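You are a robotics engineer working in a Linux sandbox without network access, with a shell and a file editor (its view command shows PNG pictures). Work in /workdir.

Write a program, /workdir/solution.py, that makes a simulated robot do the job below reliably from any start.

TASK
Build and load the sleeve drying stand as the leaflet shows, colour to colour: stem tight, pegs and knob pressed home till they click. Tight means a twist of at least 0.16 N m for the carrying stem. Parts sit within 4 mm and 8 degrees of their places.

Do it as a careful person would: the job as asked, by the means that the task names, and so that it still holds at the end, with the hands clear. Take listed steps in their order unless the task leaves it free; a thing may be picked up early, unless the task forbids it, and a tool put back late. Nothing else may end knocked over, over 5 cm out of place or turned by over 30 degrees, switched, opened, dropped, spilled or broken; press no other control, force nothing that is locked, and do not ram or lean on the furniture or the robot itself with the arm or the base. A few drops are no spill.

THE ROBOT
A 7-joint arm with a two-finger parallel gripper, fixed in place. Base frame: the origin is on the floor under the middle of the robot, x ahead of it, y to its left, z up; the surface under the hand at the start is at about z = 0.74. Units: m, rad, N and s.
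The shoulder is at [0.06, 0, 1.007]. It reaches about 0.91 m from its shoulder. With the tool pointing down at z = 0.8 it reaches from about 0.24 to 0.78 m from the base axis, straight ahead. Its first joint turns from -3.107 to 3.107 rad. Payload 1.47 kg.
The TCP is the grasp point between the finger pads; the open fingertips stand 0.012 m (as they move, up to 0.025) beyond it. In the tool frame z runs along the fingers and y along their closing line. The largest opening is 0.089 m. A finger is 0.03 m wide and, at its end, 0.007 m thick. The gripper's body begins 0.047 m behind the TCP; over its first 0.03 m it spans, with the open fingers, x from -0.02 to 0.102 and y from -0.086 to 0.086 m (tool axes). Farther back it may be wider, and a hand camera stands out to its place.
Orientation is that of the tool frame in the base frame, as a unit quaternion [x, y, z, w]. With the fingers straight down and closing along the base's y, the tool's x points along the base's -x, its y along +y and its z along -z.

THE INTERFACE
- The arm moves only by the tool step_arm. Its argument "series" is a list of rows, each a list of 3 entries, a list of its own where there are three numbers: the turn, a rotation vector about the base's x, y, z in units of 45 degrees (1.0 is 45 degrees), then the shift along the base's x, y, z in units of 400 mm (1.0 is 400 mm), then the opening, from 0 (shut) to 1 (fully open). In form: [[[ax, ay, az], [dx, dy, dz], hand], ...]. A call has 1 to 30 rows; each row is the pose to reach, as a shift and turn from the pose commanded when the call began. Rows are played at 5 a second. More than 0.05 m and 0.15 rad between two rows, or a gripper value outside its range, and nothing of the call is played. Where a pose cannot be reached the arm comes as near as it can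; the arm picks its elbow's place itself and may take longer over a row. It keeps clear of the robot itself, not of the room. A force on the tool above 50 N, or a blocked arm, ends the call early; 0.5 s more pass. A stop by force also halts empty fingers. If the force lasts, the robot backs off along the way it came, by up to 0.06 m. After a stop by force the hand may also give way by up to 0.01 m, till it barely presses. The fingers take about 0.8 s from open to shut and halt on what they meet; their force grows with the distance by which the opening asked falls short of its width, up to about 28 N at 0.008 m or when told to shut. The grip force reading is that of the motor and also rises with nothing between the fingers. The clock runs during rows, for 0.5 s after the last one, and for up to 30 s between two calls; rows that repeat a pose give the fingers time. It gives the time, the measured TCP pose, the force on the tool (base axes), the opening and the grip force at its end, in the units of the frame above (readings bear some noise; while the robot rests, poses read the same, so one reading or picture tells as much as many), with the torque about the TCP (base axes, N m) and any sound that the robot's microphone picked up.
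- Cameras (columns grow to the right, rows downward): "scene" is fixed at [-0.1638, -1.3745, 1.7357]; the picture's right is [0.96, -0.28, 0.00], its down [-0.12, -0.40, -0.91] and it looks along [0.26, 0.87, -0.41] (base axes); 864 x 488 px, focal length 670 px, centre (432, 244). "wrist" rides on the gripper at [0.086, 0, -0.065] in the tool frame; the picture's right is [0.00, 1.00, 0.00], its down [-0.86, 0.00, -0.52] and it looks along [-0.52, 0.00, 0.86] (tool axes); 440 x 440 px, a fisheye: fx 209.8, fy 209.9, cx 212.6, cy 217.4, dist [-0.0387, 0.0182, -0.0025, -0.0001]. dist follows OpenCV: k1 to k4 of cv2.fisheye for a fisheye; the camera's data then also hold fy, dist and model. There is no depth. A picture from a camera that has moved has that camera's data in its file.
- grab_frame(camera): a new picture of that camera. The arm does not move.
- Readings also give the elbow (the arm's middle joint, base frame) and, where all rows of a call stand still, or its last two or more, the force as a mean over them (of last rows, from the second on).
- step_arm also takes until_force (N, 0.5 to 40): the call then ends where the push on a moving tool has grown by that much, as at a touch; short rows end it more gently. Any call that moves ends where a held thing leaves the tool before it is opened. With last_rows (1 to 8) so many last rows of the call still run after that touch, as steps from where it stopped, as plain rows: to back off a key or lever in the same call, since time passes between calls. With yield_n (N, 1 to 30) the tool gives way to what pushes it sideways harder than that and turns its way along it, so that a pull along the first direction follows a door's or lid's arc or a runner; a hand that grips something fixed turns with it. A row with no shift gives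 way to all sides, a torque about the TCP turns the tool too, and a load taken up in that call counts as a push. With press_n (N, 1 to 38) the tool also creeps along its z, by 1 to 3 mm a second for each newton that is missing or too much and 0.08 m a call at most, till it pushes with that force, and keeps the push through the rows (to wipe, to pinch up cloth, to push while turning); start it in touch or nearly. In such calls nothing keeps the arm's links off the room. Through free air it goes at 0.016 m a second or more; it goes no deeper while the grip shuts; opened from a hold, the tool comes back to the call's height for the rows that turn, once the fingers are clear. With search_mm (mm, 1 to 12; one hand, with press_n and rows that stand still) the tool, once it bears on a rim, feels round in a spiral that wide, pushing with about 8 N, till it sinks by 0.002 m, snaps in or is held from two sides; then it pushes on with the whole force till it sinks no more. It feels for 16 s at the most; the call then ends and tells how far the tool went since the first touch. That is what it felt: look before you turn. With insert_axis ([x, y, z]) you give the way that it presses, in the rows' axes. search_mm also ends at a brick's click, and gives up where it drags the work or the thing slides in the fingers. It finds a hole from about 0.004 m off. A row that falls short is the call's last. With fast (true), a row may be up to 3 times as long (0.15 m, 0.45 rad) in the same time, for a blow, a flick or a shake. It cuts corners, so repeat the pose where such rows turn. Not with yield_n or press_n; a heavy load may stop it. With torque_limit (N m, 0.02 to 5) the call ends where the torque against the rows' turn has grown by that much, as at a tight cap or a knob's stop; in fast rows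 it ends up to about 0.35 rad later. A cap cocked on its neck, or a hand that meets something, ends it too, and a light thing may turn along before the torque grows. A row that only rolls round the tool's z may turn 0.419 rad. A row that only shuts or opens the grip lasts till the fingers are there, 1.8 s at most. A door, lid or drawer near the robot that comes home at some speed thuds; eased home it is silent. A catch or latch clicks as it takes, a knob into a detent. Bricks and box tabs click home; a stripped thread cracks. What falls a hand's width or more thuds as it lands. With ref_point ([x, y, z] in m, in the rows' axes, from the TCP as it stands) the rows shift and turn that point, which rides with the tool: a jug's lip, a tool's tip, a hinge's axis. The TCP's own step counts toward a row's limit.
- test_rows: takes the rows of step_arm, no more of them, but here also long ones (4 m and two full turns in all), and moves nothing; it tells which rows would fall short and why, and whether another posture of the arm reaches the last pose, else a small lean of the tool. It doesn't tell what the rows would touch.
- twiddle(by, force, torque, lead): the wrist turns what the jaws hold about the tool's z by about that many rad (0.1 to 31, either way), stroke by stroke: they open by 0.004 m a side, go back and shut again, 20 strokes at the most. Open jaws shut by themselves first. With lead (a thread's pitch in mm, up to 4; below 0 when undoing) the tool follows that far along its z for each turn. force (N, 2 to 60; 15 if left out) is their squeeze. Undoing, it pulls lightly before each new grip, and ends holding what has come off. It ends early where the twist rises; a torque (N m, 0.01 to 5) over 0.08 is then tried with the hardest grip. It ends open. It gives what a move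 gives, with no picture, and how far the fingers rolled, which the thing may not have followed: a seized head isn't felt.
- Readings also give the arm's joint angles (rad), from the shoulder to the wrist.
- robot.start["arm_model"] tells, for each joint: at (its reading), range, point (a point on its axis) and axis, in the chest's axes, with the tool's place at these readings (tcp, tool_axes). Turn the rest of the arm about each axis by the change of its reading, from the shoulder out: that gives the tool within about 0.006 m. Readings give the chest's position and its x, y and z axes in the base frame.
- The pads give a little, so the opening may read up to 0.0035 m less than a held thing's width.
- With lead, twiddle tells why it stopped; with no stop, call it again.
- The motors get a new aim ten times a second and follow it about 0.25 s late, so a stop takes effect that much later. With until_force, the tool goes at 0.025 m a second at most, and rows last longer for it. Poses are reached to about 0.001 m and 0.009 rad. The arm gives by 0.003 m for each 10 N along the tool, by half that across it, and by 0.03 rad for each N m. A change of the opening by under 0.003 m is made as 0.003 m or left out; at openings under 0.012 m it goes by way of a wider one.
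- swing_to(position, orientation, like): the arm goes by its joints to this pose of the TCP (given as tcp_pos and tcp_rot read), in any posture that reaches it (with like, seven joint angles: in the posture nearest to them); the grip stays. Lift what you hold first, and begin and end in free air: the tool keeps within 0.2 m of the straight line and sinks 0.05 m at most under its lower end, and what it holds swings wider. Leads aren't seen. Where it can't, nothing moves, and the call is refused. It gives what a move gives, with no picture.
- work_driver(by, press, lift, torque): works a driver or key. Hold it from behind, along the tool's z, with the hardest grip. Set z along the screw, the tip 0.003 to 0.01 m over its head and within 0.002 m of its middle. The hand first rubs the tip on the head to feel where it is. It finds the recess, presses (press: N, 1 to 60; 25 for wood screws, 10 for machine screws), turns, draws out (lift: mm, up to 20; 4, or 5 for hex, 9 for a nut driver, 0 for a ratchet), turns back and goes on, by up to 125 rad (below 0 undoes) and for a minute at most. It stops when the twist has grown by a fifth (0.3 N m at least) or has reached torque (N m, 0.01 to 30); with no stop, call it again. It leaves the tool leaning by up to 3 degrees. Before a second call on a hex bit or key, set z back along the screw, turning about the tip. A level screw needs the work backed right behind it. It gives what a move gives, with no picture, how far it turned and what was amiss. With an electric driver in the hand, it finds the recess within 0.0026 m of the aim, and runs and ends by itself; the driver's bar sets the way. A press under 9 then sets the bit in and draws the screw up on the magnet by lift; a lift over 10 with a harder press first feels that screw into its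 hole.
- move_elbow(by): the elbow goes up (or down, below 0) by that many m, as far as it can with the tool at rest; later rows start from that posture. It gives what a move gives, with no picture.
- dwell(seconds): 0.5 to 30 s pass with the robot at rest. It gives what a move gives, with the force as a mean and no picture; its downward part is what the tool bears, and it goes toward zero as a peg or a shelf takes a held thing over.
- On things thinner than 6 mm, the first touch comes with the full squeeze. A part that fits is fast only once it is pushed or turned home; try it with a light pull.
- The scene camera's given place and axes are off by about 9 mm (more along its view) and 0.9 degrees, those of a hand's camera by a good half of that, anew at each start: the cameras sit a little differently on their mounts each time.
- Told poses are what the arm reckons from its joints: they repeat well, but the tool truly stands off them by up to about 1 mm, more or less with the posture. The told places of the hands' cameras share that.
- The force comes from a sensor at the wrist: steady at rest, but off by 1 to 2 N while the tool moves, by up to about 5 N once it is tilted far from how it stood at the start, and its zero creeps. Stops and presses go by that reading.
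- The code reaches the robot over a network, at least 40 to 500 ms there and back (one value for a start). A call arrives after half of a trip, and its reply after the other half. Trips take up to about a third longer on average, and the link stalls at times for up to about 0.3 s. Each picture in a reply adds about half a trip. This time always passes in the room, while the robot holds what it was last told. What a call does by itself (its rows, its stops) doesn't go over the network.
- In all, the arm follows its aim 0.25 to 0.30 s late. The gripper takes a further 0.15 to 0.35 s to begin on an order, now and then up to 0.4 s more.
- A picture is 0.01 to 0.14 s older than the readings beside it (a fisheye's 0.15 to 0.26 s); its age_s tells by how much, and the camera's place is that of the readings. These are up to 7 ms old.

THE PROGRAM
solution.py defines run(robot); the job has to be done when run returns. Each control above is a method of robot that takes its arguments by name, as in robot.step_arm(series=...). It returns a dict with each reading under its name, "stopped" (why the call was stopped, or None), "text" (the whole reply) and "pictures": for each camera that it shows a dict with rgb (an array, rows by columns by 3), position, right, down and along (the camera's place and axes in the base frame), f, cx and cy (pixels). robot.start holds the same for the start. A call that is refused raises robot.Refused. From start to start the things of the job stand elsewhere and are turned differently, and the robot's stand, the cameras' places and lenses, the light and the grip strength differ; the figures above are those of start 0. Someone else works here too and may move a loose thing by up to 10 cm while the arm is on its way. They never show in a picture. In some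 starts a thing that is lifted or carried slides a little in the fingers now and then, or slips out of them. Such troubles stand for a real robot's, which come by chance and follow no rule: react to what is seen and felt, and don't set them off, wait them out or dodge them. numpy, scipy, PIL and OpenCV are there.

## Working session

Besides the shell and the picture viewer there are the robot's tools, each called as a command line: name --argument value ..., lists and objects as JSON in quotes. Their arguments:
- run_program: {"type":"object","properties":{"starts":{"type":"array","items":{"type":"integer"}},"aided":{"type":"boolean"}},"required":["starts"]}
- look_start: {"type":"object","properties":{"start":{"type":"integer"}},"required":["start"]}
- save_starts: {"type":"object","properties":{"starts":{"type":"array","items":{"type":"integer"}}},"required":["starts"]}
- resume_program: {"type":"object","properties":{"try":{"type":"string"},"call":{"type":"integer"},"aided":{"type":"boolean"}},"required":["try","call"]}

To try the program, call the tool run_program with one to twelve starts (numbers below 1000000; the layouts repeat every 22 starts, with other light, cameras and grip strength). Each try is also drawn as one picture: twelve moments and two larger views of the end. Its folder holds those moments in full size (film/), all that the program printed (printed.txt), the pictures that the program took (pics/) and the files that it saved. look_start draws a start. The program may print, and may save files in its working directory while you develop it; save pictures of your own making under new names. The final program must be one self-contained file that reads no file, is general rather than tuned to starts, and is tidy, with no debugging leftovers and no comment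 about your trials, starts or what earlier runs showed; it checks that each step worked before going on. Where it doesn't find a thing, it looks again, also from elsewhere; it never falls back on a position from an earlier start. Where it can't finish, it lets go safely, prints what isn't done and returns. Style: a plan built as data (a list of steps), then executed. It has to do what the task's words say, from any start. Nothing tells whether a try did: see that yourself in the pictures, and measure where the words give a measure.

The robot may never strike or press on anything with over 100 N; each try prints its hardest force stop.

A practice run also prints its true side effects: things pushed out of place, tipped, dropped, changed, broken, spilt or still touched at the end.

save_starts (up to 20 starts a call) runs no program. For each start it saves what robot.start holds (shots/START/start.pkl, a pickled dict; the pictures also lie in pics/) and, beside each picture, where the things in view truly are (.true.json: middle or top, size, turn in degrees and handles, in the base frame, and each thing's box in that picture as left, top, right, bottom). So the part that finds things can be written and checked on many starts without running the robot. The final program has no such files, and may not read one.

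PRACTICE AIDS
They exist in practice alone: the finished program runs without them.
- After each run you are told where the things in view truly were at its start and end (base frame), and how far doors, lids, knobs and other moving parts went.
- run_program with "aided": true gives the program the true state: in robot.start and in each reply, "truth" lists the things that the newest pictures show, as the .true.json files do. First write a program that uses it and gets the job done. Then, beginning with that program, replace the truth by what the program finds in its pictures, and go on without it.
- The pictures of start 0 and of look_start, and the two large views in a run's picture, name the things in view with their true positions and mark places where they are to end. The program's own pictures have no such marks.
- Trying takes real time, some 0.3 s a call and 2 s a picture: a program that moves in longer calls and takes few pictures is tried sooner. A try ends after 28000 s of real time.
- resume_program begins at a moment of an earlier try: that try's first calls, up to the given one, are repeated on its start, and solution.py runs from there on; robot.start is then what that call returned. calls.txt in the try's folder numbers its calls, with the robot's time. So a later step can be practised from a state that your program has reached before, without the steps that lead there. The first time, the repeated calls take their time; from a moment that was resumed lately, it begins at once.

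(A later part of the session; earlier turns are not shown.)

```bash
cd /workdir; cat src/f_plan.py src/z_dev.py
```

```text
# ------------------------------------------------------------------------------- planning

STAND_OFF = 0.055       # from a grip back to where the camera checks it
HOVER = 0.025           # between a held part and its entry while the camera checks both
BEARINGS = spin(Z, np.arange(24) * 15 * DEG)


def lean_cost(lean):
    return (lean / (25 * DEG)) ** 1.2


def grips(kind):
    """Tool poses in the part's frame, in rows from deep to shallow, and the length that the pads hold."""
    low, high = kind.zone
    heights, sides = (steps(low + 14, high - 14, 18), [0]) if high - low > 30 else ([(low + high) / 2], [0, -8, 8])
    depths = [14, 12, 10, 8, 6, 5, 4, 3.5, 3, 2.5, 2, 1, 0, -2, -4, -6, -8]
    lean, height, side, depth = np.split(grid(np.arange(-12, 12) * 15 * DEG, heights, sides, depths), 4, -1)
    shift = (side * X + depth * Z) * MM - fingertip(kind.width * MM) * Z
    tools = pose(height * Z * MM, lean * Y) @ POINTING_DOWN @ pose(shift)
    line = apply(inv(tools), np.outer(np.arange(low + 0.25, high, 0.5), Z) * MM)
    behind_tip = fingertip(kind.width * MM) - line[..., 2]
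    on_pad = (np.abs(line[..., 0]) < 14.5 * MM) & (behind_tip > 0.5 * MM) & (behind_tip < 36 * MM)
    return tools.reshape(-1, len(depths), 4, 4), on_pad.sum(-1).reshape(-1, len(depths)) * 0.5


def equivalents(kind, frame):
    """The poses in which a part sits as well as in this one."""
    frames = frame @ (BEARINGS[::12] if kind.shape is PLATE else BEARINGS)
    if kind.either_end:
        return np.vstack([frames, end_for_end(kind.shape, frames)])
    return frames


@dataclass
class Goal:
    """Where a part is to be let go: its frames there, from how high it comes down, how far it may slide."""
    frames: np.ndarray
    approach: float
    slide: float = 0


class Planner:
    """Chooses grips and ways that the arm can reach and that keep clear of the world."""

    def __init__(self, arm, world):
        self.arm, self.world, self.kinematics = arm, world, arm.kinematics

    def gaps(self, tools, width, solids, load=()):
        points, keep = hand_skin(round(width, 3))
        points = np.vstack([points, np.reshape(load, (-1, 3))])
        keep, flat = np.pad(keep, (0, len(points) - len(keep))), tools.reshape(-1, 4, 4)
        gaps = [(clearance(solids, apply(chunk, points)) - keep).min(-1) for chunk in batches(flat, 24)]
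        return np.concatenate(gaps).reshape(tools.shape[:-2])

    def rate(self, tools, width, solids, ways, floors=2):
        """The cost of working at each tool pose, with the straight ways to and from it; inf if ruled out.

        The first so many solids are floors, which the fingertips may come close to.
        """
        costs = np.full(len(tools), np.inf)
        joints, able = self.kinematics.solve(tools)
        for way in ways:
            further, reached = self.kinematics.solve(pose(way) @ tools, joints)
            able &= reached & (np.abs(further - joints).max(1) < 0.7)
        ground, things = solids[:floors], solids[floors:]
        points, keep = hand_skin(round(width, 3))
        able &= self.gaps(tools, width, ground) > 0.7 * MM
        able &= clearance(self.world.clutter, apply(tools, points[keep > 3 * MM])).min(1) > 0
        able &= self.kinematics.arm_clearance(solids, joints) > 0
        if able.any():
            passed = [pose(share * way) @ tools for way in ways for share in (0.3, 0.65, 1)]
            gap = np.min([self.gaps(poses[able], width, things) for poses in [tools] + passed], 0)
            joints = joints[able]
            strain = (np.maximum(np.abs(joints[:, 6]) - 2.2, 0) + 2 * np.maximum(0.9 - joints[:, 3], 0)
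                      + 0.05 * np.abs(joints - self.arm.joints).max(1))
            costs[able] = np.where(gap > 1.5 * MM, 4 * np.maximum(1 - gap / 0.014, 0) ** 2 + strain, np.inf)
        return costs

    def placing(self, part, grip, goal):
        """The best (cost, part frame, height over it to let go at) for a part held in this grip."""
        frames = goal.frames[lean_of(goal.frames @ grip) < 95 * DEG]
        best, solids = (np.inf, None, 0), self.world.solids(part)
        for gap in steps(0, goal.slide, 0.012):
            if len(frames) and gap / 0.04 < best[0]:
                tools = pose(gap * Z) @ frames @ grip
                costs = self.rate(tools, (part.kind.width + 8) * MM, solids, [(goal.approach - gap) * Z])
                costs += lean_cost(lean_of(tools)) + gap / 0.04
                if costs.min() < best[0]:
                    best = (costs.min(), frames[costs.argmin()], gap)
        return best

    def picking(self, part, goal, margin):
        """The best (cost, grip) from which the part can be brought to the goal, fingers open by the margin."""
        kind, (floors, things) = part.kind, self.world.floors_under(part)
        width = kind.width * MM + 2 * margin
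        options, held = grips(kind)
        options = BEARINGS[:, None, None] @ options
        tips = np.vstack([tip.skin(0.016) for w in (kind.width * MM, width) for tip in fingers(w)[:2]])
        tips = tips[tips[:, 2] > fingertip(width) - 1 * MM]
        held = np.minimum(held, 26) * (self.gaps(options[0], width, kind.shape.solids) > 0.5 * MM)
        bearing, row = np.nonzero(lean_of(part.frame @ options[:, :, 0]) < 68 * DEG)
        options, held = options[bearing, row], held[row]
        held = held * np.vstack([clearance(floors, apply(part.frame @ chunk, tips)).min(-1) > 1.2 * MM
                                 for chunk in batches(options, 100)])
        options, held = options[np.arange(len(held)), held.argmax(1)], held.max(1)
        options, held = options[held >= 4], held[held >= 4]
        wanted = min(kind.zone[1] - kind.zone[0], 26)
        place_lean = lean_cost(np.arccos((-axis_of(options) @ goal.frames[:, 2, :3].T).max(1).clip(-1, 1)))
        off_middle = np.abs(apply(inv(options), np.mean(kind.zone) * MM * Z[None])[:, 0, 0]) * (wanted < 26)
        own = lean_cost(lean_of(part.frame @ options)) + 3 * (1 - held / wanted) ** 2 + off_middle / 0.02
        order = np.argsort(own + place_lean)
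        best, placed = (np.inf, None), {}
        for chunk in batches(order, 48):
            if not len(chunk) or (own + place_lean)[chunk[0]] > best[0]:
                break
            tools = part.frame @ options[chunk]
            ways = [-STAND_OFF * axis_of(tools), 0.04 * Z]
            costs = own[chunk] + self.rate(tools, width, floors + things, ways, len(floors))
            for k in np.argsort(costs):
                if costs[k] + place_lean[chunk[k]] < best[0]:
                    grip = options[chunk[k]]
                    key = chunk[k] if kind.shape is PLATE else tuple(grip[2].round(4))
                    if key not in placed:
                        placed[key] = self.placing(part, grip, goal)[0]
                    best = min(best, (costs[k] + placed[key], grip), key=lambda pair: pair[0])
        return best

    def resting_goals(self, part):
        """Where a part may be set down: standing, or else lying."""
        spot, shape = self.world.free_spot(part), part.shape
        if shape is not PEG:
            yield Goal(equivalents(part.kind, pose(spot)), HOVER)
        if shape not in (PLATE, COLLAR):
            lying = pose(spot + shape.radius * Z) @ BEARINGS[::6] @ spin(Y, 90 * DEG) @ pose(-shape.middle)
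            yield Goal(np.vstack(lying[:, None] @ BEARINGS), HOVER)

    def drags(self, part, goal):
        """Level shifts that would draw a hemmed-in part into the open, the most useful first."""
        frame, (floors, things) = part.frame, self.world.floors_under(part)
        shifts = np.vstack([length * BEARINGS[::2, :3, 0] for length in (0.015, 0.03, 0.05)])
        skin, ends = apply(frame, part.shape.skin(0.008)), part.middle + shifts
        gaps = np.array([clearance(things, skin + share * shifts[:, None]).min(1) for share in steps(0, 1, 0.2)])
        free = (gaps.min(0) > np.minimum(gaps[0], 0) - 1 * MM) & (floors[-1].distance(ends) < floors[-1].distance(part.middle) + 1 * MM)
        shifts, room = shifts[free], gaps[-1][free] + 0.2 * norm(shifts[free], axis=1)
        shifts, costs = shifts[np.argsort(-room)[:8]], []
        for shift in shifts:
            part.frame = nudged(frame, shift)
            costs.append(self.picking(part, goal, 3.5 * MM)[0])
        part.frame = frame
        return shifts[np.argsort(costs, kind="stable")]

    def fingertip_on(self, part, shift):
        """A tool pose with the shut fingertips on top of the part, to drag it by the shift; None if there is none.

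        A collar is hooked by a corner in its hole.
        """
        floors, things = self.world.floors_under(part)
        rolls = spin(Z, (np.arange(4) * 90 + 45 * (part.shape is COLLAR)) * DEG)
        tools = BEARINGS[::2, None, None] @ spin(Y, steps(15, 75, 15) * DEG)[:, None] @ POINTING_DOWN @ rolls
        tools = tools.reshape(-1, 4, 4)
        tips = apply(tools, np.vstack([finger.skin(1) for finger in fingers(0)[:4]]))
        lowest = tips[..., 2:] < tips[..., 2:].min(1, keepdims=True) + 0.1 * MM
        skin = apply(part.frame, part.shape.skin(0.003))
        crest = skin[skin[:, 2] > skin[:, 2].max() - 1 * MM]
        touches = [crest.mean(0)] + [] if part.shape is COLLAR else crest[np.argsort(crest @ shift)[[len(crest) // 2, -len(crest) // 7]]]
        tools = np.vstack([pose(touch - (tips * lowest).sum(1) / lowest.sum(1)) @ tools for touch in touches])
        ways = [-STAND_OFF * axis_of(tools), shift, shift - STAND_OFF * axis_of(tools)]
        costs = self.rate(tools, 0, floors + things, ways, len(floors)) + 0.3 * lean_cost(lean_of(tools))
        return tools[costs.argmin()] if np.isfinite(costs.min()) else None

    def from_above(self, point, width, *without):
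        """The best upright tool pose with the middle of the fingertips at this point."""
        tools = pose(point + fingertip(width) * Z) @ BEARINGS @ POINTING_DOWN
        costs = self.rate(tools, width + 0.008, self.world.solids(*without), [0.04 * Z])
        if np.isinf(costs.min()):
            raise Trouble("the hand cannot get there from above")
        return tools[costs.argmin()]

    def viewpoint(self, target, bearing, slant, distance, load):
        """A reachable pose in free air, near the one asked for, from which to see the target."""
        turn, back, pull = grid(np.array([0, 25, -25]) * DEG, [0, 0.04, 0.08, 0.14], steps(0, 0.24, 0.03)).reshape(-1, 3).T
        tools = viewpoints(target, bearing + turn, slant + 0 * turn, distance + back)
        tools = pose(pull[:, None] * self.inward(tools)) @ tools
        able = self.kinematics.solve(tools)[1] & (self.gaps(tools, self.arm.width, self.world.airspace(), load) > 0.025)
        costs = np.where(able, 0.2 * np.abs(turn) + back + pull, np.inf)
        return tools[costs.argmin()] if able.any() else None

    def inward(self, tools):
        return unit((self.kinematics.shoulder - place_of(tools)) * [1, 1, 0])

    def way_up(self, tool, joints, load, extra):
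        """Poses that lead from this one straight up into free air, and the joint angles there."""
        tools = pose(np.outer(np.arange(0, 0.4, 0.01), Z)) @ tool
        free = self.gaps(tools, self.arm.width, self.world.airspace(), load) > 0.02
        tools = tools[:free.argmax() + extra + 1]
        solved, reached = self.kinematics.solve(tools, np.tile(joints, (len(tools), 1)))
        if reached[-1]:
            return [tools[-1]], solved[-1]
        drawn = pose(np.outer(np.outer(steps(0.02, 0.2, 0.02), [1, -1]), self.inward(tool))) @ tools[-1]
        solved, able = self.kinematics.solve(drawn, np.tile(joints, (len(drawn), 1)))
        able &= self.gaps(drawn, self.arm.width, self.world.airspace(), load) > 0.012
        if not able.any():
            raise Trouble("the arm cannot rise far enough there")
        return [tools[max(reached.argmin() - 1, 0)], drawn[able.argmax()]], solved[able.argmax()]

    def route(self, goal, load):
        """Straight moves up, the joint angles of a swing through free air, and straight moves down."""
        joints, reached = self.kinematics.solve(goal[None])
        if not reached[0]:
            raise Trouble("the place is out of reach")
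        solids = self.world.airspace()
        for extra in (0, 2, 5, 9, 14):
            up, first = self.way_up(self.arm.tool, self.arm.joints, load, extra)
            down, last = self.way_up(goal, joints[0], load, extra)
            between = np.linspace(first, last, 30)
            if (self.gaps(self.kinematics.forward(between)[0], self.arm.width, solids, load).min() > 0.012
                    and self.kinematics.arm_clearance(solids, between).min() > 0):
                return up, last, down[::-1] + [goal]
        raise Trouble("no free way was found")




TRUTH = []
def note(*a):
    print(*[np.round(x, 1 if np.abs(x).max() > 1.01 else 2).tolist() if isinstance(x, (np.ndarray, np.floating)) else x for x in a], flush=True)


def truth_of(part, frame=None):
    frame = part.frame if frame is None else frame
    m = apply(frame, part.shape.middle[None])[0]
    c = [t for t in TRUTH if part.kind.name in t['name'] and (part.colour not in MARK_COLOURS or part.colour in t['name'])]
    if not c: return ''
    t = min(c, key=lambda t: norm(t['centre'] - m))
    return 'T%s t%d' % (((t['centre'] - m) / MM).round().astype(int).tolist(), t.get('tilt', -1))


_run = run
def run(robot):
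    import pickle, traceback, os, re, time, resource
    strip = lambda o: dict(o, pictures={k: dict(v, rgb=cv2.imencode('.png', v['rgb'])[1]) for k, v in (o.get('pictures') or {}).items() if k == 'wrist'})
    out = open('log.pkl', 'wb'); count = [0]
    def keep(*row): pickle.dump(row, out); out.flush(); count[0] += row[0] != 'start'
    keep('start', {}, strip(robot.start))
    rng = np.random.default_rng(int(robot.start['pictures']['wrist']['rgb'].sum()) + SEED) if robot.start.get('pictures') else None
    jobs = []; init = Job.__init__
    def spy_init(s, r): init(s, r); jobs.append(s)
    Job.__init__ = spy_init
    if SEED == 99:
        goal, seated = Job.goal, Job.seated; twist = rng.choice([-12, -7, -3, 3, 7, 12]) * DEG
        def g(s, step):
            o = goal(s, step)
            if step.kind == 'plate': o.frames = o.frames @ spin(Z, twist)
            return o
        Job.goal = g; Job.seated = lambda s, step, part, views: seated(s, step, part, views) or step.kind == 'plate'
        PLAN[1:] = [PLAN[3][:2]]
    search = World.search; ncase = [0]
    def spy(s, part, views, around=None, reach=1.0, *a, **k):
        if TRUTH and len(s.fixtures) > 13 and (around is not None or part.last_seen is not None):
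            c = [t for t in TRUTH if part.kind.name in t['name'] and (part.colour not in MARK_COLOURS or part.colour in t['name'])]
            sol = lambda L: [(x.frame, x.half, x.round) for x in L]
            d = dict(part=s.parts.index(part), around=around, reach=reach, truth=c, board=s.board, foot=s.foot, fixtures=sol(s.fixtures), clutter=sol(s.clutter), sockets=s.sockets,
                     parts=[(p.frame, p.mounted, p.last_seen) for p in s.parts], lens=(views[0].lens.errors, views[0].lens.balance), heed=[np.uint8(v.heed * 255) if np.ndim(v.heed) else 1 for v in views],
                     views=[(dict(v.picture, rgb=cv2.imencode('.png', v.picture['rgb'])[1]), v.tool) for v in views])
            pickle.dump(d, open('case_%04d_%s_%s.pkl' % (count[0], part.kind.name, 'near' if reach < 0.1 else 'mid' if reach < 0.5 else 'all'), 'wb'))
        return search(s, part, views, around, reach, *a, **k)
    World.search = spy
    if 100 <= SEED: PLAN[SEED % 10:] = []
    first = rng.choice(FIRST) if FIRST else 0
    state = dict(held=None, left=None, drops=0, kinds=set())
    class Spy:
        start = robot.start; Refused = robot.Refused
        def __getattr__(s, name):
            def f(**kw):
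                J = jobs[0]; drop = False
                if count[0] > 600 + 130 * max(3, DROPS): raise KeyError('too long')
                if J.held is not state['held']:
                    state.update(held=J.held, left=None)
                    if J.held and len(J.placed) >= first and rng.random() < DROP and state['drops'] < DROPS: state['left'] = 3 if SEED >= 200 else rng.integers(1, 6)
                try: o = getattr(robot, name)(**kw)
                except robot.Refused as e:
                    keep(name, kw, str(e)); raise
                if state['left'] is not None and name in ('step_arm', 'swing_to') and not o['stopped'] and not J.held.mounted:
                    state['left'] -= 1
                    if state['left'] == 0:
                        state['left'] = None; state['drops'] += 1; w = min(1, (o['grip_width'] + 0.012) / 0.0889)
                        v = rng.normal(size=3) * [1, 1, 0] * (0.011 if o['tcp_pos'][2] > 0.96 else 0.0007) / 0.4; v = v.clip(-0.07, 0.07)
                        if SEED >= 200:
                            to = apply(J.world.foot, np.array([[rng.uniform(-.04, .04), rng.choice([-1, 1]) * rng.uniform(.0, .07), 0]]))[0]
                            v = np.r_[(to - place_of(J.held_frame))[:2], 0] / 0.4
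                            robot.step_arm(series=[[[0, 0, 0], (v * max(0, k - 2) / 6 + [0, 0, min(k, 2) * 0.03]).tolist(), 0] for k in range(1, 9)]); v = 0 * v
                        robot.step_arm(series=[[[0, 0, 0], (v * k).tolist(), w] for k in (1, 2, 3, 4)])
                        o = dict(robot.step_arm(series=[[[0, 0, 0], [0, 0, 0.0], w]] * 3), stopped='the held thing left the tool')
                        print('   [INJECTED drop of %s at %s]' % (J.held.name, o['tcp_pos']))
                keep(name, kw, strip(o))
                if o.get('truth'): TRUTH[:] = o['truth']
                if o.get('heard') and 'snap' not in str(o['heard']): print('   [call %d heard %s]' % (count[0], o['heard']))
                return o
            return f
    global note
    plain = note
    note = lambda *a: plain('%4d' % count[0], *a)
    import sys, io
    real = sys.stdout; sys.stdout = open('notes.txt', 'w', buffering=1)
    try: _run(Spy())
    except Exception: traceback.print_exc(file=sys.stdout)
    finally:
        u = resource.getrusage(0); print('cpu %.0f s, %.0f MB' % (u.ru_utime, u.ru_maxrss / 1e3))
        sys.stdout.close(); sys.stdout = real; print(''.join(open('notes.txt').readlines()[-2:-1])[:150])
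```

```bash
cd /workdir; sed -n 1,330p src/g_job.py
```

```text
# ------------------------------------------------------------------------------- the job

@dataclass(frozen=True)
class Step:
    kind: str
    socket: str = None      # the colour of the foot's mark where the part goes; None for the middle
    fastening: str = None

    def __str__(self):
        return self.kind + (f" at the {self.socket} mark" if self.socket else "")


# The leaflet's stages in their order. Within a stage the order is free.
PLAN = [
    [Step("plate")],
    [Step("stem", fastening="screw")],
    [Step("knob", fastening="press")],
    [Step("peg", colour, "press") for colour in MARK_COLOURS],
    [Step("collar", colour) for colour in MARK_COLOURS],
    [Step("sleeve", colour) for colour in MARK_COLOURS],
]

# Views of the whole bench: the place looked at, from the board's middle; bearing and slant in degrees.
SURVEY = [(0.06, 0.1, 150, 45), (0.06, 0.32, 130, 35), (-0.04, 0.32, 60, 20), (-0.04, 0.1, 70, 40),
          (0.06, -0.1, 30, 10), (-0.04, -0.3, 60, 35), (0.06, -0.36, 130, 20), (0.06, -0.32, 220, 35),
          (-0.04, -0.36, 300, 20), (0.12, -0.08, 220, 35), (-0.04, 0.0, 320, 15), (-0.04, 0.32, 280, 35),
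          (0.06, 0.32, 175, 15)]
# Tries at putting a part on: the aim's offset along the tool's x, and the width of the search, in mm.
TRIES = [(0, 2), (0, 4), (-1.5, 5), (1.5, 6), (-3, 0), (3, 0)]
STEM_TORQUE = 0.25


class Worker:
    """Moves about, looks, and handles loose parts."""

    def __init__(self, robot):
        self.arm, self.world, self.lens = Arm(robot), World(), Lens()
        self.planner = Planner(self.arm, self.world)
        self.held = self.in_hand = None     # the part in the fingers, and its frame in the tool's
        self.first_views = []

    # ---- moving

    @property
    def load(self):
        return () if self.held is None else apply(self.in_hand, self.held.shape.skin(0.009))

    @property
    def held_frame(self):
        return self.arm.tool @ self.in_hand

    def check_hold(self):
        part = self.held
        if part and (self.arm.width < 0.6 * min(part.kind.width, 20) * MM
                     or "left the tool" in str(self.arm.reading["stopped"])):
            self.held, part.frame = None, self.held_frame
            part.lose()
            self.arm.stand(5)
            raise Trouble(f"the {part.name} left the fingers")

    def unhindered(self, stopped):
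        self.check_hold()
        if stopped:
            raise Trouble(f"a move was stopped: {stopped}")

    def move(self, goal, tolerance=0.2 * MM):
        for _ in range(2):
            aim = self.arm.aim
            if max(norm(place_of(goal) - place_of(aim)), 0.05 * norm(turn_between(aim, goal))) > tolerance:
                self.unhindered(self.arm.move(goal))

    def feel(self, shift, force, stride=0.004, **options):
        touched = self.arm.feel(shift, force, stride, **options)
        self.check_hold()
        return touched

    def swing(self, goal, joints, halvings=2):
        try:
            self.unhindered(self.arm.swing(goal, joints))
        except Refusal:
            if not halvings:
                raise
            halfway = (self.arm.joints + joints) / 2
            self.swing(self.arm.kinematics.forward(halfway[None])[0][0], halfway, halvings - 1)
            self.swing(goal, joints, halvings - 1)

    def travel(self, goal):
        tool = self.arm.tool
        if norm((place_of(goal) - place_of(tool))[:2]) < 0.008 and norm(turn_between(tool, goal)) < 6 * DEG:
            return self.move(goal)
        up, joints, down = self.planner.route(goal, self.load)
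        for tool in up:
            self.move(tool, 6 * MM)
        self.swing(down[0], joints)
        for tool in down[1:]:
            self.move(tool, 1 * MM)

    # ---- looking

    def look(self):
        picture = self.arm.picture()
        self.check_hold()
        return self.view_of(picture)

    def view_of(self, picture, hide_load=True):
        load = self.held.shape.at(self.in_hand) if self.held and hide_load else []
        return View(picture, self.lens, self.arm.tool, self.arm.width, load)

    def look_from(self, stations, distance):
        """Views from (target, bearing, slant) stations, as far as they can be reached."""
        views = []
        for target, bearing, slant in stations:
            tool = self.planner.viewpoint(target, bearing * DEG, slant * DEG, distance, self.load)
            if tool is not None:
                self.travel(tool)
                views.append(self.look())
        return views

    def survey(self, board):
        return self.look_from([(place_of(board) + [x, y, 0], bearing, slant) for x, y, bearing, slant in SURVEY], 0.32)

    def look_around(self, spot, distance, turn=0):
        return self.look_from([(spot, bearing + turn, 30) for bearing in (130, 40, -60, -130)], distance)

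    def learn_the_bench(self):
        world = self.world
        views = [self.view_of(self.arm.robot.start["pictures"]["wrist"])]
        board, score = find_board(views)
        if score < 0.42:
            views += self.look_from([(np.array([0.5, y, TABLE_Z]), 180 - 200 * y, 20) for y in (0.3, -0.2)], 0.42)
            board, score = find_board(views)
        views = self.first_views = self.survey(board)
        board, score = find_board(views)
        if score < 0.4:
            raise Trouble("the work board was not found")
        world.learn_fixtures(views, calibrate(views, board))
        world.find_foot(views)
        world.read_marks(views)
        for part in world.parts:
            world.search(part, views)
        world.note_holders()
        note("bench", place_of(world.foot) / MM, [(p.name, round(float(p.sure), 2)) for p in world.parts if p.sure < 0.65])  # DEV

    def measure_foot(self):
        """Finds the loose foot anew, and returns the views round it."""
        views = self.look_around(place_of(self.world.foot) + 0.03 * Z, 0.25)
        self.world.find_foot(views)
        return views

    def look_for_news(self):
        """Takes the first survey again; returns views that heed only what has changed since."""
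        views, news = [], []
        for earlier in self.first_views:
            if self.planner.gaps(earlier.tool, FULL_OPENING, self.world.airspace()) > 0.02:
                self.travel(earlier.tool)
                views.append(self.look())
                news.append(views[-1].news_since(earlier))
        self.world.notice_changes(views)
        return news

    def find(self, part):
        """Looks for a part where it was last seen, and then all over the bench."""
        world, spot = self.world, part.last_seen
        self.arm.set_opening(FULL_OPENING)
        for turn in (0, 45):
            if spot is not None:
                views = self.look_around(np.r_[spot[:2], TABLE_Z + 0.06], 0.3, turn)
                world.notice_changes(views)
                least = 0.7 if part.colour in GREYS and not turn else 0.45
                if world.search(part, views, spot, 0.24, least) and self.study(part):
                    return
            if turn or spot is None:
                views = self.survey(nudged(world.board, (turn - 20) * MM * X))
                world.notice_changes(views)
            else:
                views = self.look_for_news()
            if world.search(part, views) and self.study(part):
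                return
        part.last_seen = None
        raise Trouble(f"the {part.name} was not found")

    def study(self, part):
        """Measures a part from close by; tells whether it is really there."""
        spot = part.last_seen = part.middle
        return self.world.search(part, self.look_around(spot, 0.2, 20), spot, 0.08, least=0.5)

    def find_the_lost(self):
        for part in self.world.parts * 2:
            if part.frame is None and part.last_seen is not None:
                self.find(part)

    def locate(self, part):
        """Makes sure of a part's pose, unless it was plainly seen standing."""
        if part.frame is not None and not part.studied:
            if part.sure < 0.6 or axis_of(part.frame)[2] < (0.999 if part.shape is PLATE else 0.99999):
                self.study(part)
        if part.frame is None:
            self.find(part)

    # ---- handling

    def try_pick(self, part, goal):
        """Picks the part up in a grip that suits the goal; tells whether there is such a grip."""
        for margin in (6 * MM, 3.5 * MM):
            cost, grip = self.planner.picking(part, goal, margin)
            if np.isfinite(cost):
                note("grip", part.name, "cost %.1f" % cost, "margin", margin, "leans", lean_of(part.frame @ grip) / DEG, lean_of(grip) / DEG)  # DEV
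                self.pick(part, grip, margin)
                return True
        return False

    def pick(self, part, grip, margin):
        arm, world, before = self.arm, self.world, part.frame
        arm.set_opening(part.kind.width * MM + 2 * margin)
        self.travel(before @ grip @ pose(-STAND_OFF * Z))
        view, tilt = self.look(), 0.3 if axis_of(before)[2] > 0.99999 else 1
        frame, sure = world.judge(part, [view], before, (1.5, 1.5, 0.3, tilt, tilt, 2), (5, 3, 2, 1.5, 1.5))
        note("pick", part.name, "sure %.2f" % sure, (place_of(frame) - place_of(before)) / MM)  # DEV
        if sure < 0.6 * part.sure or norm(place_of(frame) - place_of(before)) > 4 * MM:
            part.lose()
            raise Trouble(f"the {part.name} is not where it was")
        part.frame, tool = frame, frame @ grip
        if any(norm(other.last_seen - part.middle) < 0.2 for other in world.notice_changes([view], part)):
            raise Trouble(f"something near the {part.name} has moved")
        self.move(tool @ pose(-STAND_OFF * Z), 1 * MM)
        if self.feel(place_of(tool) - place_of(arm.aim), 4) and norm(place_of(tool) - place_of(arm.tool)) > 3 * MM:
            note("  met", (place_of(arm.tool) - place_of(tool)) / MM, arm.reading["stopped"][:40])  # DEV
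            part.lose()
            self.move(tool @ pose(-STAND_OFF * Z))
            raise Trouble(f"the fingers met something on the way to the {part.name}")
        arm.set_opening(0)
        note("  held %.1f" % (arm.width / MM), (place_of(arm.tool) - place_of(tool)) / MM, arm.reading["contact_force"])  # DEV
        if abs(arm.width / MM - part.kind.width + 1) > 4:
            part.lose()
            self.let_go()
            raise Trouble(f"the fingers did not close on the {part.name} as expected")
        self.held, self.in_hand = part, centred(part, inv(arm.tool) @ frame)
        part.frame = part.last_seen = None

    def let_go(self):
        """Opens the fingers a little and draws the hand up."""
        if self.held:
            self.held.frame, self.held = self.held_frame, None
        self.arm.set_opening(self.arm.width + 9 * MM)
        self.move(nudged(self.arm.aim, STAND_OFF * Z), 5 * MM)

    def set_down(self):
        """Sets the held part down on a free spot, in a pose of rest if the grip allows one."""
        part = self.held
        for goal in self.planner.resting_goals(part):
            cost, frame, _ = self.planner.placing(part, inv(self.in_hand), goal)
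            if np.isfinite(cost):
                self.travel(nudged(frame, HOVER * Z) @ inv(self.in_hand))
                break
        else:
            self.travel(self.planner.from_above(self.world.free_spot(part) + 0.13 * Z, self.arm.width))
        for _ in range(4):
            if self.feel(-0.1 * Z, 3):
                break
        self.let_go()
        part.lose()
        note("set down", part.name, part.last_seen / MM)  # DEV

    def move_aside(self, part):
        """Carries a part to a free spot; tells whether it could be taken hold of."""
        self.locate(part)
        if any(self.try_pick(part, goal) for goal in self.planner.resting_goals(part)):
            self.set_down()
            return True
        return False

    def make_room(self, part):
        """Moves aside the nearest loose part that may be in the hand's way."""
        others = [other for other in self.world.parts if other is not part and other.frame is not None
                  and not other.mounted and norm((other.middle - part.middle)[:2]) < 0.13]
        return any(self.move_aside(other) for other in sorted(others, key=lambda other: norm(other.middle - part.middle)))

    def drag_out(self, part, goal):
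        """Draws a hemmed-in part into the open with the fingertips; tells whether there was a way to."""
        arm = self.arm
        for shift in self.planner.drags(part, goal):
            tool = self.planner.fingertip_on(part, shift)
            if tool is not None:
                note("drag", part.name, shift / MM, lean_of(tool) / DEG)  # DEV
                arm.set_opening(0)
                self.travel(nudged(tool, 6 * MM * Z) @ pose(-STAND_OFF * Z))
                try:
                    if not self.feel(STAND_OFF * axis_of(tool), 4) and self.feel(-0.016 * Z, 3, 0.0015):
                        note("  on it", (place_of(arm.tool) - place_of(tool)) / MM, arm.reading["contact_force"])  # DEV
                        self.feel(shift, 10, 0.003)
                        note("  dragged", (place_of(arm.tool) - place_of(tool)) / MM, arm.reading["contact_force"])  # DEV
                        self.move(nudged(arm.aim, 0.01 * Z))
                finally:
                    part.lose()
                    self.move(arm.aim @ pose(-STAND_OFF * Z))
                return True
        return False

    def fetch(self, part, goal):
        """Takes hold of the part for the goal, turning it over or freeing it first if need be."""
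        for _ in range(4):
            if self.try_pick(part, goal):
                return
            if not (self.move_aside(part) or self.make_room(part) or self.drag_out(part, goal)):
                break
            self.find_the_lost()
        part.lose()
        raise Trouble(f"no way was found to take hold of the {part.name}")


def centred(part, frame):
    """A part's frame in the tool's, with its axis brought midway between the pads."""
    middle = apply(frame, part.shape.middle[None])[0]
    flat = unit(axis_of(frame) * [1, 0, 1])
    turn = unit(np.cross(axis_of(frame), flat)) * angle_between(axis_of(frame), flat)
    return pose(middle * [1, 0, 1], turn) @ pose(-middle) @ frame


class Job(Worker):
    """Puts the parts on the stand."""

    def __init__(self, robot):
        super().__init__(robot)
        self.placed = {}        # the part that sits at each step's seat

    def seat(self, step, height=None):
        height = KINDS[step.kind].seat if height is None else height
        return self.world.foot @ pose(np.r_[self.world.sockets.get(step.socket, (0, 0)), height] * MM)

    def goal(self, step):
```

```bash
cd /workdir; sed -n 330,620p src/g_job.py
```

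```text
    def goal(self, step):
        kind = KINDS[step.kind]
        return Goal(equivalents(kind, self.seat(step, kind.rest)), (kind.entry - kind.rest) * MM + HOVER, kind.slide * MM)

    def lower_end(self, part, frame):
        return min(apply(frame, np.outer([0, 2], part.shape.middle)), key=lambda end: end[2])

    def off_seat(self, step, part, frame):
        """How far the part is from its seat: sideways, in height, and in tilt."""
        middle = apply(frame, part.shape.middle[None])[0] - place_of(self.seat(step)) - part.shape.middle
        return norm(middle[:2]), middle[2], np.arccos(uprightness(part.kind, frame))

    def on_seat(self, step, part, frame, rise=3 * MM):
        sideways, height, tilt = self.off_seat(step, part, frame)
        return sideways < 3.8 * MM and -3 * MM < height < rise and tilt < 6 * DEG

    # ---- putting on

    def aim(self, step, height_known):
        """Brings the held part over its seat and looks at both.

        Returns its frame at rest there, how far over that it is let go, and the place where it enters.
        """
        part, world, measured = self.held, self.world, False
        for _ in range(4):
            goal = self.goal(step)
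            cost, frame, gap = self.planner.placing(part, inv(self.in_hand), goal)
            if np.isinf(cost):
                raise Trouble(f"the {part.name} cannot be put on in this grip")
            self.travel(nudged(frame, goal.approach * Z) @ inv(self.in_hand))
            picture, expected = self.look().picture, self.held_frame
            seen = in_fingers(part, self.view_of(picture, hide_load=False), expected, height_known)
            self.in_hand, view = inv(self.arm.tool) @ seen, self.view_of(picture)
            slid = self.lower_end(part, seen) - self.lower_end(part, expected)
            note("  slid", slid @ view.tool[:3, :3] / MM, turn_between(expected, seen) @ view.tool[:3, :3] / DEG, truth_of(part, seen))  # DEV
            correction = world.seat_in_view(view, self.seat(step), trust=measured)
            if correction is None:
                measured = bool(self.measure_foot())
            elif norm(turn_between(expected, seen)) < 5 * DEG:
                frame = correction @ frame
                entry = self.lower_end(part, frame) + (part.kind.entry - part.kind.rest) * MM * Z
                if part.shape is PEG and unit(view.eye - entry)[2] > 0.65:
                    plate = world.plate_on_stud([view], correction @ world.foot)
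                    holes = apply(plate, np.c_[SOCKETS, [4] * 4] * MM)
                    hole = holes[norm(holes - entry, axis=1).argmin()]
                    note("  hole", (hole - entry) / MM, turn_between(world.foot, plate)[2] / DEG)  # DEV
                    entry += (hole - entry) * max(0, 1 - 0.5 * MM / norm(hole - entry))
                return frame, gap, entry
        raise Trouble(f"the {part.name} could not be lined up with its seat")

    def line_up(self, point):
        """Shifts the held part's lower end over the point, at its height."""
        miss = (point - self.lower_end(self.held, self.arm.aim @ self.in_hand)) * [1, 1, 0]
        if norm(miss) > 0.2 * MM:
            self.unhindered(self.arm.move(nudged(self.arm.aim, miss), 0.002))

    def sink_to(self, level, stride=0.004):
        """Lowers the held part's lower end to that level; tells whether it got there without a touch."""
        return not self.feel((level - self.lower_end(self.held, self.held_frame)[2]) * Z, 3.5, stride)

    def enter(self, entry, rest, level):
        """Lowers the held part through the entry towards the level over its rest, till it touches.

        A peg that enters the plate beside its socket turns the plate back on its way.
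        """
        if not self.sink_to(entry[2] + 0.007):
            return
        aside = norm((entry - rest)[:2]) > 0.6 * MM and self.held.shape is PEG
        free = self.sink_to(entry[2] - (0.003 if aside else 0.006), 0.0015)
        if aside and self.lower_end(self.held, self.held_frame)[2] < entry[2] - 1.5 * MM:
            stud = place_of(self.world.foot)
            for share in steps(0, 1, 0.01 / norm((entry - rest)[:2]))[1:]:
                ray = (entry + share * (rest - entry) - stud) * [1, 1, 0]
                self.line_up(stud + unit(ray) * norm((rest - stud)[:2]))
            free = True
        if free:
            self.sink_to(level)

    def put_on(self, step):
        """Lowers the held part onto its seat; after a miss it looks again, and then feels for the opening."""
        part, kind, arm = self.held, self.held.kind, self.arm
        depth = (kind.entry - kind.rest) * MM
        enough = depth - 0.02 if kind.slide else min(depth / 2, 6.5 * MM)
        rim_turns = part.shape is PEG and not any(other.kind == "peg" for other in self.placed)
        arm.clicked = False
        for count, (offset, search) in enumerate(TRIES):
            frame, gap, entry = self.aim(step, height_known=count > 0)
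            rest = self.lower_end(part, frame)

            def height():
                return (self.lower_end(part, self.held_frame) - rest)[2]

            offset = offset * MM * unit(np.cross(arm.tool[:3, 1], Z))
            level = rest[2] + (gap or -0.005)
            self.move(nudged(frame, entry - rest + offset + HOVER * Z) @ inv(self.in_hand))
            self.enter(entry + offset, rest + offset, level)
            note("  put", kind.name, "h %.1f" % (height() / MM), "depth %.0f gap %.0f" % (depth / MM, gap / MM), (self.lower_end(part, self.held_frame) - rest)[:2] / MM, truth_of(part, self.held_frame))  # DEV
            if height() < enough:
                return
            inside = depth - 0.015 < height() < depth - 2.5 * MM and part.shape is PEG or height() < depth - 0.008
            if not inside:
                rim = np.clip(height(), depth - 2 * MM, depth + 0.5 * MM)
                self.in_hand = inv(arm.tool) @ nudged(self.held_frame, (rim - height()) * Z)
            for width in [2] if inside else [search, 2] if search and not rim_turns else []:
                stopped = arm.stand(5, press_n=8, search_mm=width, insert_axis=[0, 0, -1])
                self.check_hold()
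                note("  search", width, "h %.1f" % (height() / MM), (self.lower_end(part, self.held_frame) - rest)[:2] / MM, str(stopped)[:60])  # DEV
                if height() < enough or (stopped and part.shape in (STEM, KNOB) and "two sides" in stopped):
                    return
                if height() > depth - 2 * MM:
                    break
            self.move(nudged(arm.aim, (depth + HOVER - height()) * Z))
        raise Trouble(f"the {part.name} did not go onto its seat")

    # ---- fastening

    def push_down(self, force):
        """Pushes down and yields sideways; the aim slants inward, since the arm gives outward under the load."""
        start = self.arm.tool
        self.feel((0.37 * self.planner.inward(start) - Z) * (force / 1400 + 0.008), force, 0.002, yield_n=3)
        note("  push", force, self.arm.clicked, (place_of(self.arm.tool) - place_of(start)) / MM)  # DEV

    def press(self, step, part):
        """Presses a peg or the knob till it clicks: in the grip first, then harder with the shut fingertips."""
        arm = self.arm
        if self.held:
            if lean_of(arm.tool) < 20 * DEG and not arm.clicked:
                self.push_down(26)
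            part.fast = arm.clicked
            self.let_go()
        for force in (36, 40):
            if not part.fast:
                top = apply(self.seat(step, part.kind.rest), 2 * part.shape.middle[None])[0]
                tool = self.planner.from_above(top, 0, part)
                self.travel(nudged(tool, 0.03 * Z))
                arm.set_opening(0)
                self.move(nudged(tool, 0.02 * Z), 1 * MM)
                arm.clicked = False
                if not self.feel(-0.025 * Z, 3) or place_of(arm.tool)[2] > place_of(tool)[2] + 4 * MM:
                    self.let_go()
                    raise Trouble(f"the {part.name} is not ready to be pressed")
                self.push_down(force)
                part.fast = arm.clicked
                self.let_go()
        if not part.fast:
            raise Trouble(f"the {part.name} did not click")

    def screw(self, step, part):
        """Screws the stem down till it is tight; if it seizes at once, it is cocked and is undone again."""
        arm = self.arm
        if self.held and max(lean_of(arm.tool) / (2 * DEG), abs(self.in_hand[0, 3]) / (4 * MM)) > 1:
            self.let_go()
        if not self.held:
            tool = self.planner.from_above(place_of(self.seat(step, part.kind.rest + 74)), 0.027, part)
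            arm.set_opening(0.04)
            self.travel(nudged(tool, STAND_OFF * Z))
            self.move(nudged(tool, STAND_OFF * Z), 1 * MM)
            self.feel(place_of(tool) - place_of(arm.aim), 4)
        self.held, part.frame = None, self.seat(step)
        for _ in range(8):
            stopped = arm.call("twiddle", by=12, force=20, torque=STEM_TORQUE, lead=1.25)
            part.turned += arm.reading.get("fingers rolled", 0)
            note("  twiddle", part.turned, place_of(arm.tool) / MM, stopped)  # DEV
            if "torque asked" in str(stopped):
                part.fast = part.turned > 12
                if part.fast:
                    break
                arm.call("twiddle", by=-part.turned - 3, force=40, lead=-1.25)
                part.turned = 0
            elif part.turned > 60 or "hold nothing" in str(stopped):
                break
        self.let_go()
        if not part.fast:
            raise Trouble("the stem did not get tight")

    # ---- checking

    def seated(self, step, part, views):
        seat = self.world.plate_on_stud(views, self.world.foot) if part.shape is PLATE else self.seat(step)
        frame, sure = self.world.judge(part, views, seat, (1, 1, 1, 1, 1, 1), (4, 3, 2, 1.5))
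        note("  seated?", part.name, "sure %.2f" % sure, (place_of(frame) - place_of(seat)) / MM, turn_between(self.seat(step), frame) / DEG, truth_of(part, frame))  # DEV
        part.frame = self.seat(step)
        if part.shape is PLATE:     # its dark underside hardly shows, so it seems to sit high
            return sure > 0.4 and self.on_seat(step, part, frame, 7 * MM) and norm(turn_between(part.frame, frame)) < 4 * DEG
        return sure > 0.45 and self.on_seat(step, part, frame, (3 + (not part.fast) * (part.kind.rest - part.kind.seat)) * MM)

    def check(self, step, views):
        """Makes sure that the step's part sits in its place; if these views leave doubt, from more sides."""
        part = self.placed[step]
        if not (self.seated(step, part, views) or self.seated(step, part, self.measure_foot())):
            del self.placed[step]
            part.mounted = part.fast = False
            part.lose()
            raise Trouble(f"the {part.name} is not on its seat")

    # ---- the steps

    def part_for(self, step):
        free = [part for part in self.world.parts if part.kind.name == step.kind and not part.mounted
                and (part.colour == step.socket or part.colour not in MARK_COLOURS)]
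        return min(free, key=lambda part: np.inf if part.frame is None else norm(part.middle - place_of(self.seat(step))))

    def clear_the_stand(self, wanted):
        """Takes stray parts off the foot."""
        for part in self.world.parts:
            if part is not wanted and not part.mounted and part.frame is not None and self.world.over_foot(part.middle):
                self.move_aside(part)
                self.find_the_lost()

    def attempt(self, step):
        if step not in self.placed:
            self.find_the_lost()
            part = self.part_for(step)
            self.clear_the_stand(part)
            self.locate(part)
            if part.shape is PLATE or not self.on_seat(step, part, part.frame, (3 + part.kind.rest - part.kind.seat) * MM):
                self.fetch(part, self.goal(step))
                self.put_on(step)
            self.placed[step], part.mounted = part, True
        part = self.placed[step]
        try:
            if step.fastening:
                getattr(self, step.fastening)(step, part)
        finally:
            if self.held:
                self.let_go()
            self.check(step, [self.look()])

    def perform(self, step):
        """Attempts a step a few times; tells whether it is done."""
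        for count in range(3):
            try:
                if self.held:
                    self.set_down()
                if count:
                    self.measure_foot()
                self.attempt(step)
                note("done", step, self.arm.reading["time"])  # DEV
                return True
            except Trouble as trouble:
                print(f"{step}: {trouble}")
        return False

    def execute(self, plan):
        """Works through the stages; returns the steps that are not done."""
        for number, stage in enumerate(plan):
            left = [step for step in stage if step not in self.placed]
            for _ in range(3):
                left = [step for step in left if not self.perform(step)]
            if left:
                return left + sum(plan[number + 1:], [])
        return []

    def inspect(self):
        """Looks the stand over from all sides; tells whether all that shows is still in its place."""
        views = self.look_around(place_of(self.world.foot) + 0.05 * Z, 0.28)
        try:
            for step in list(self.placed):
                if step.kind in ("knob", "sleeve"):
                    self.check(step, views)
        except Trouble as trouble:
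            print(trouble)
            return False
        return True


def run(robot):
    job = Job(robot)
    left = sum(PLAN, [])
    try:
        job.learn_the_bench()
        for _ in range(2):
            left = job.execute(PLAN)
            if left or job.inspect():
                break
        if job.held:
            job.set_down()
    except Trouble as trouble:
        print(trouble)
    print("Not done: " + ", ".join(map(str, left)) if left else "The stand is built and loaded.")
```

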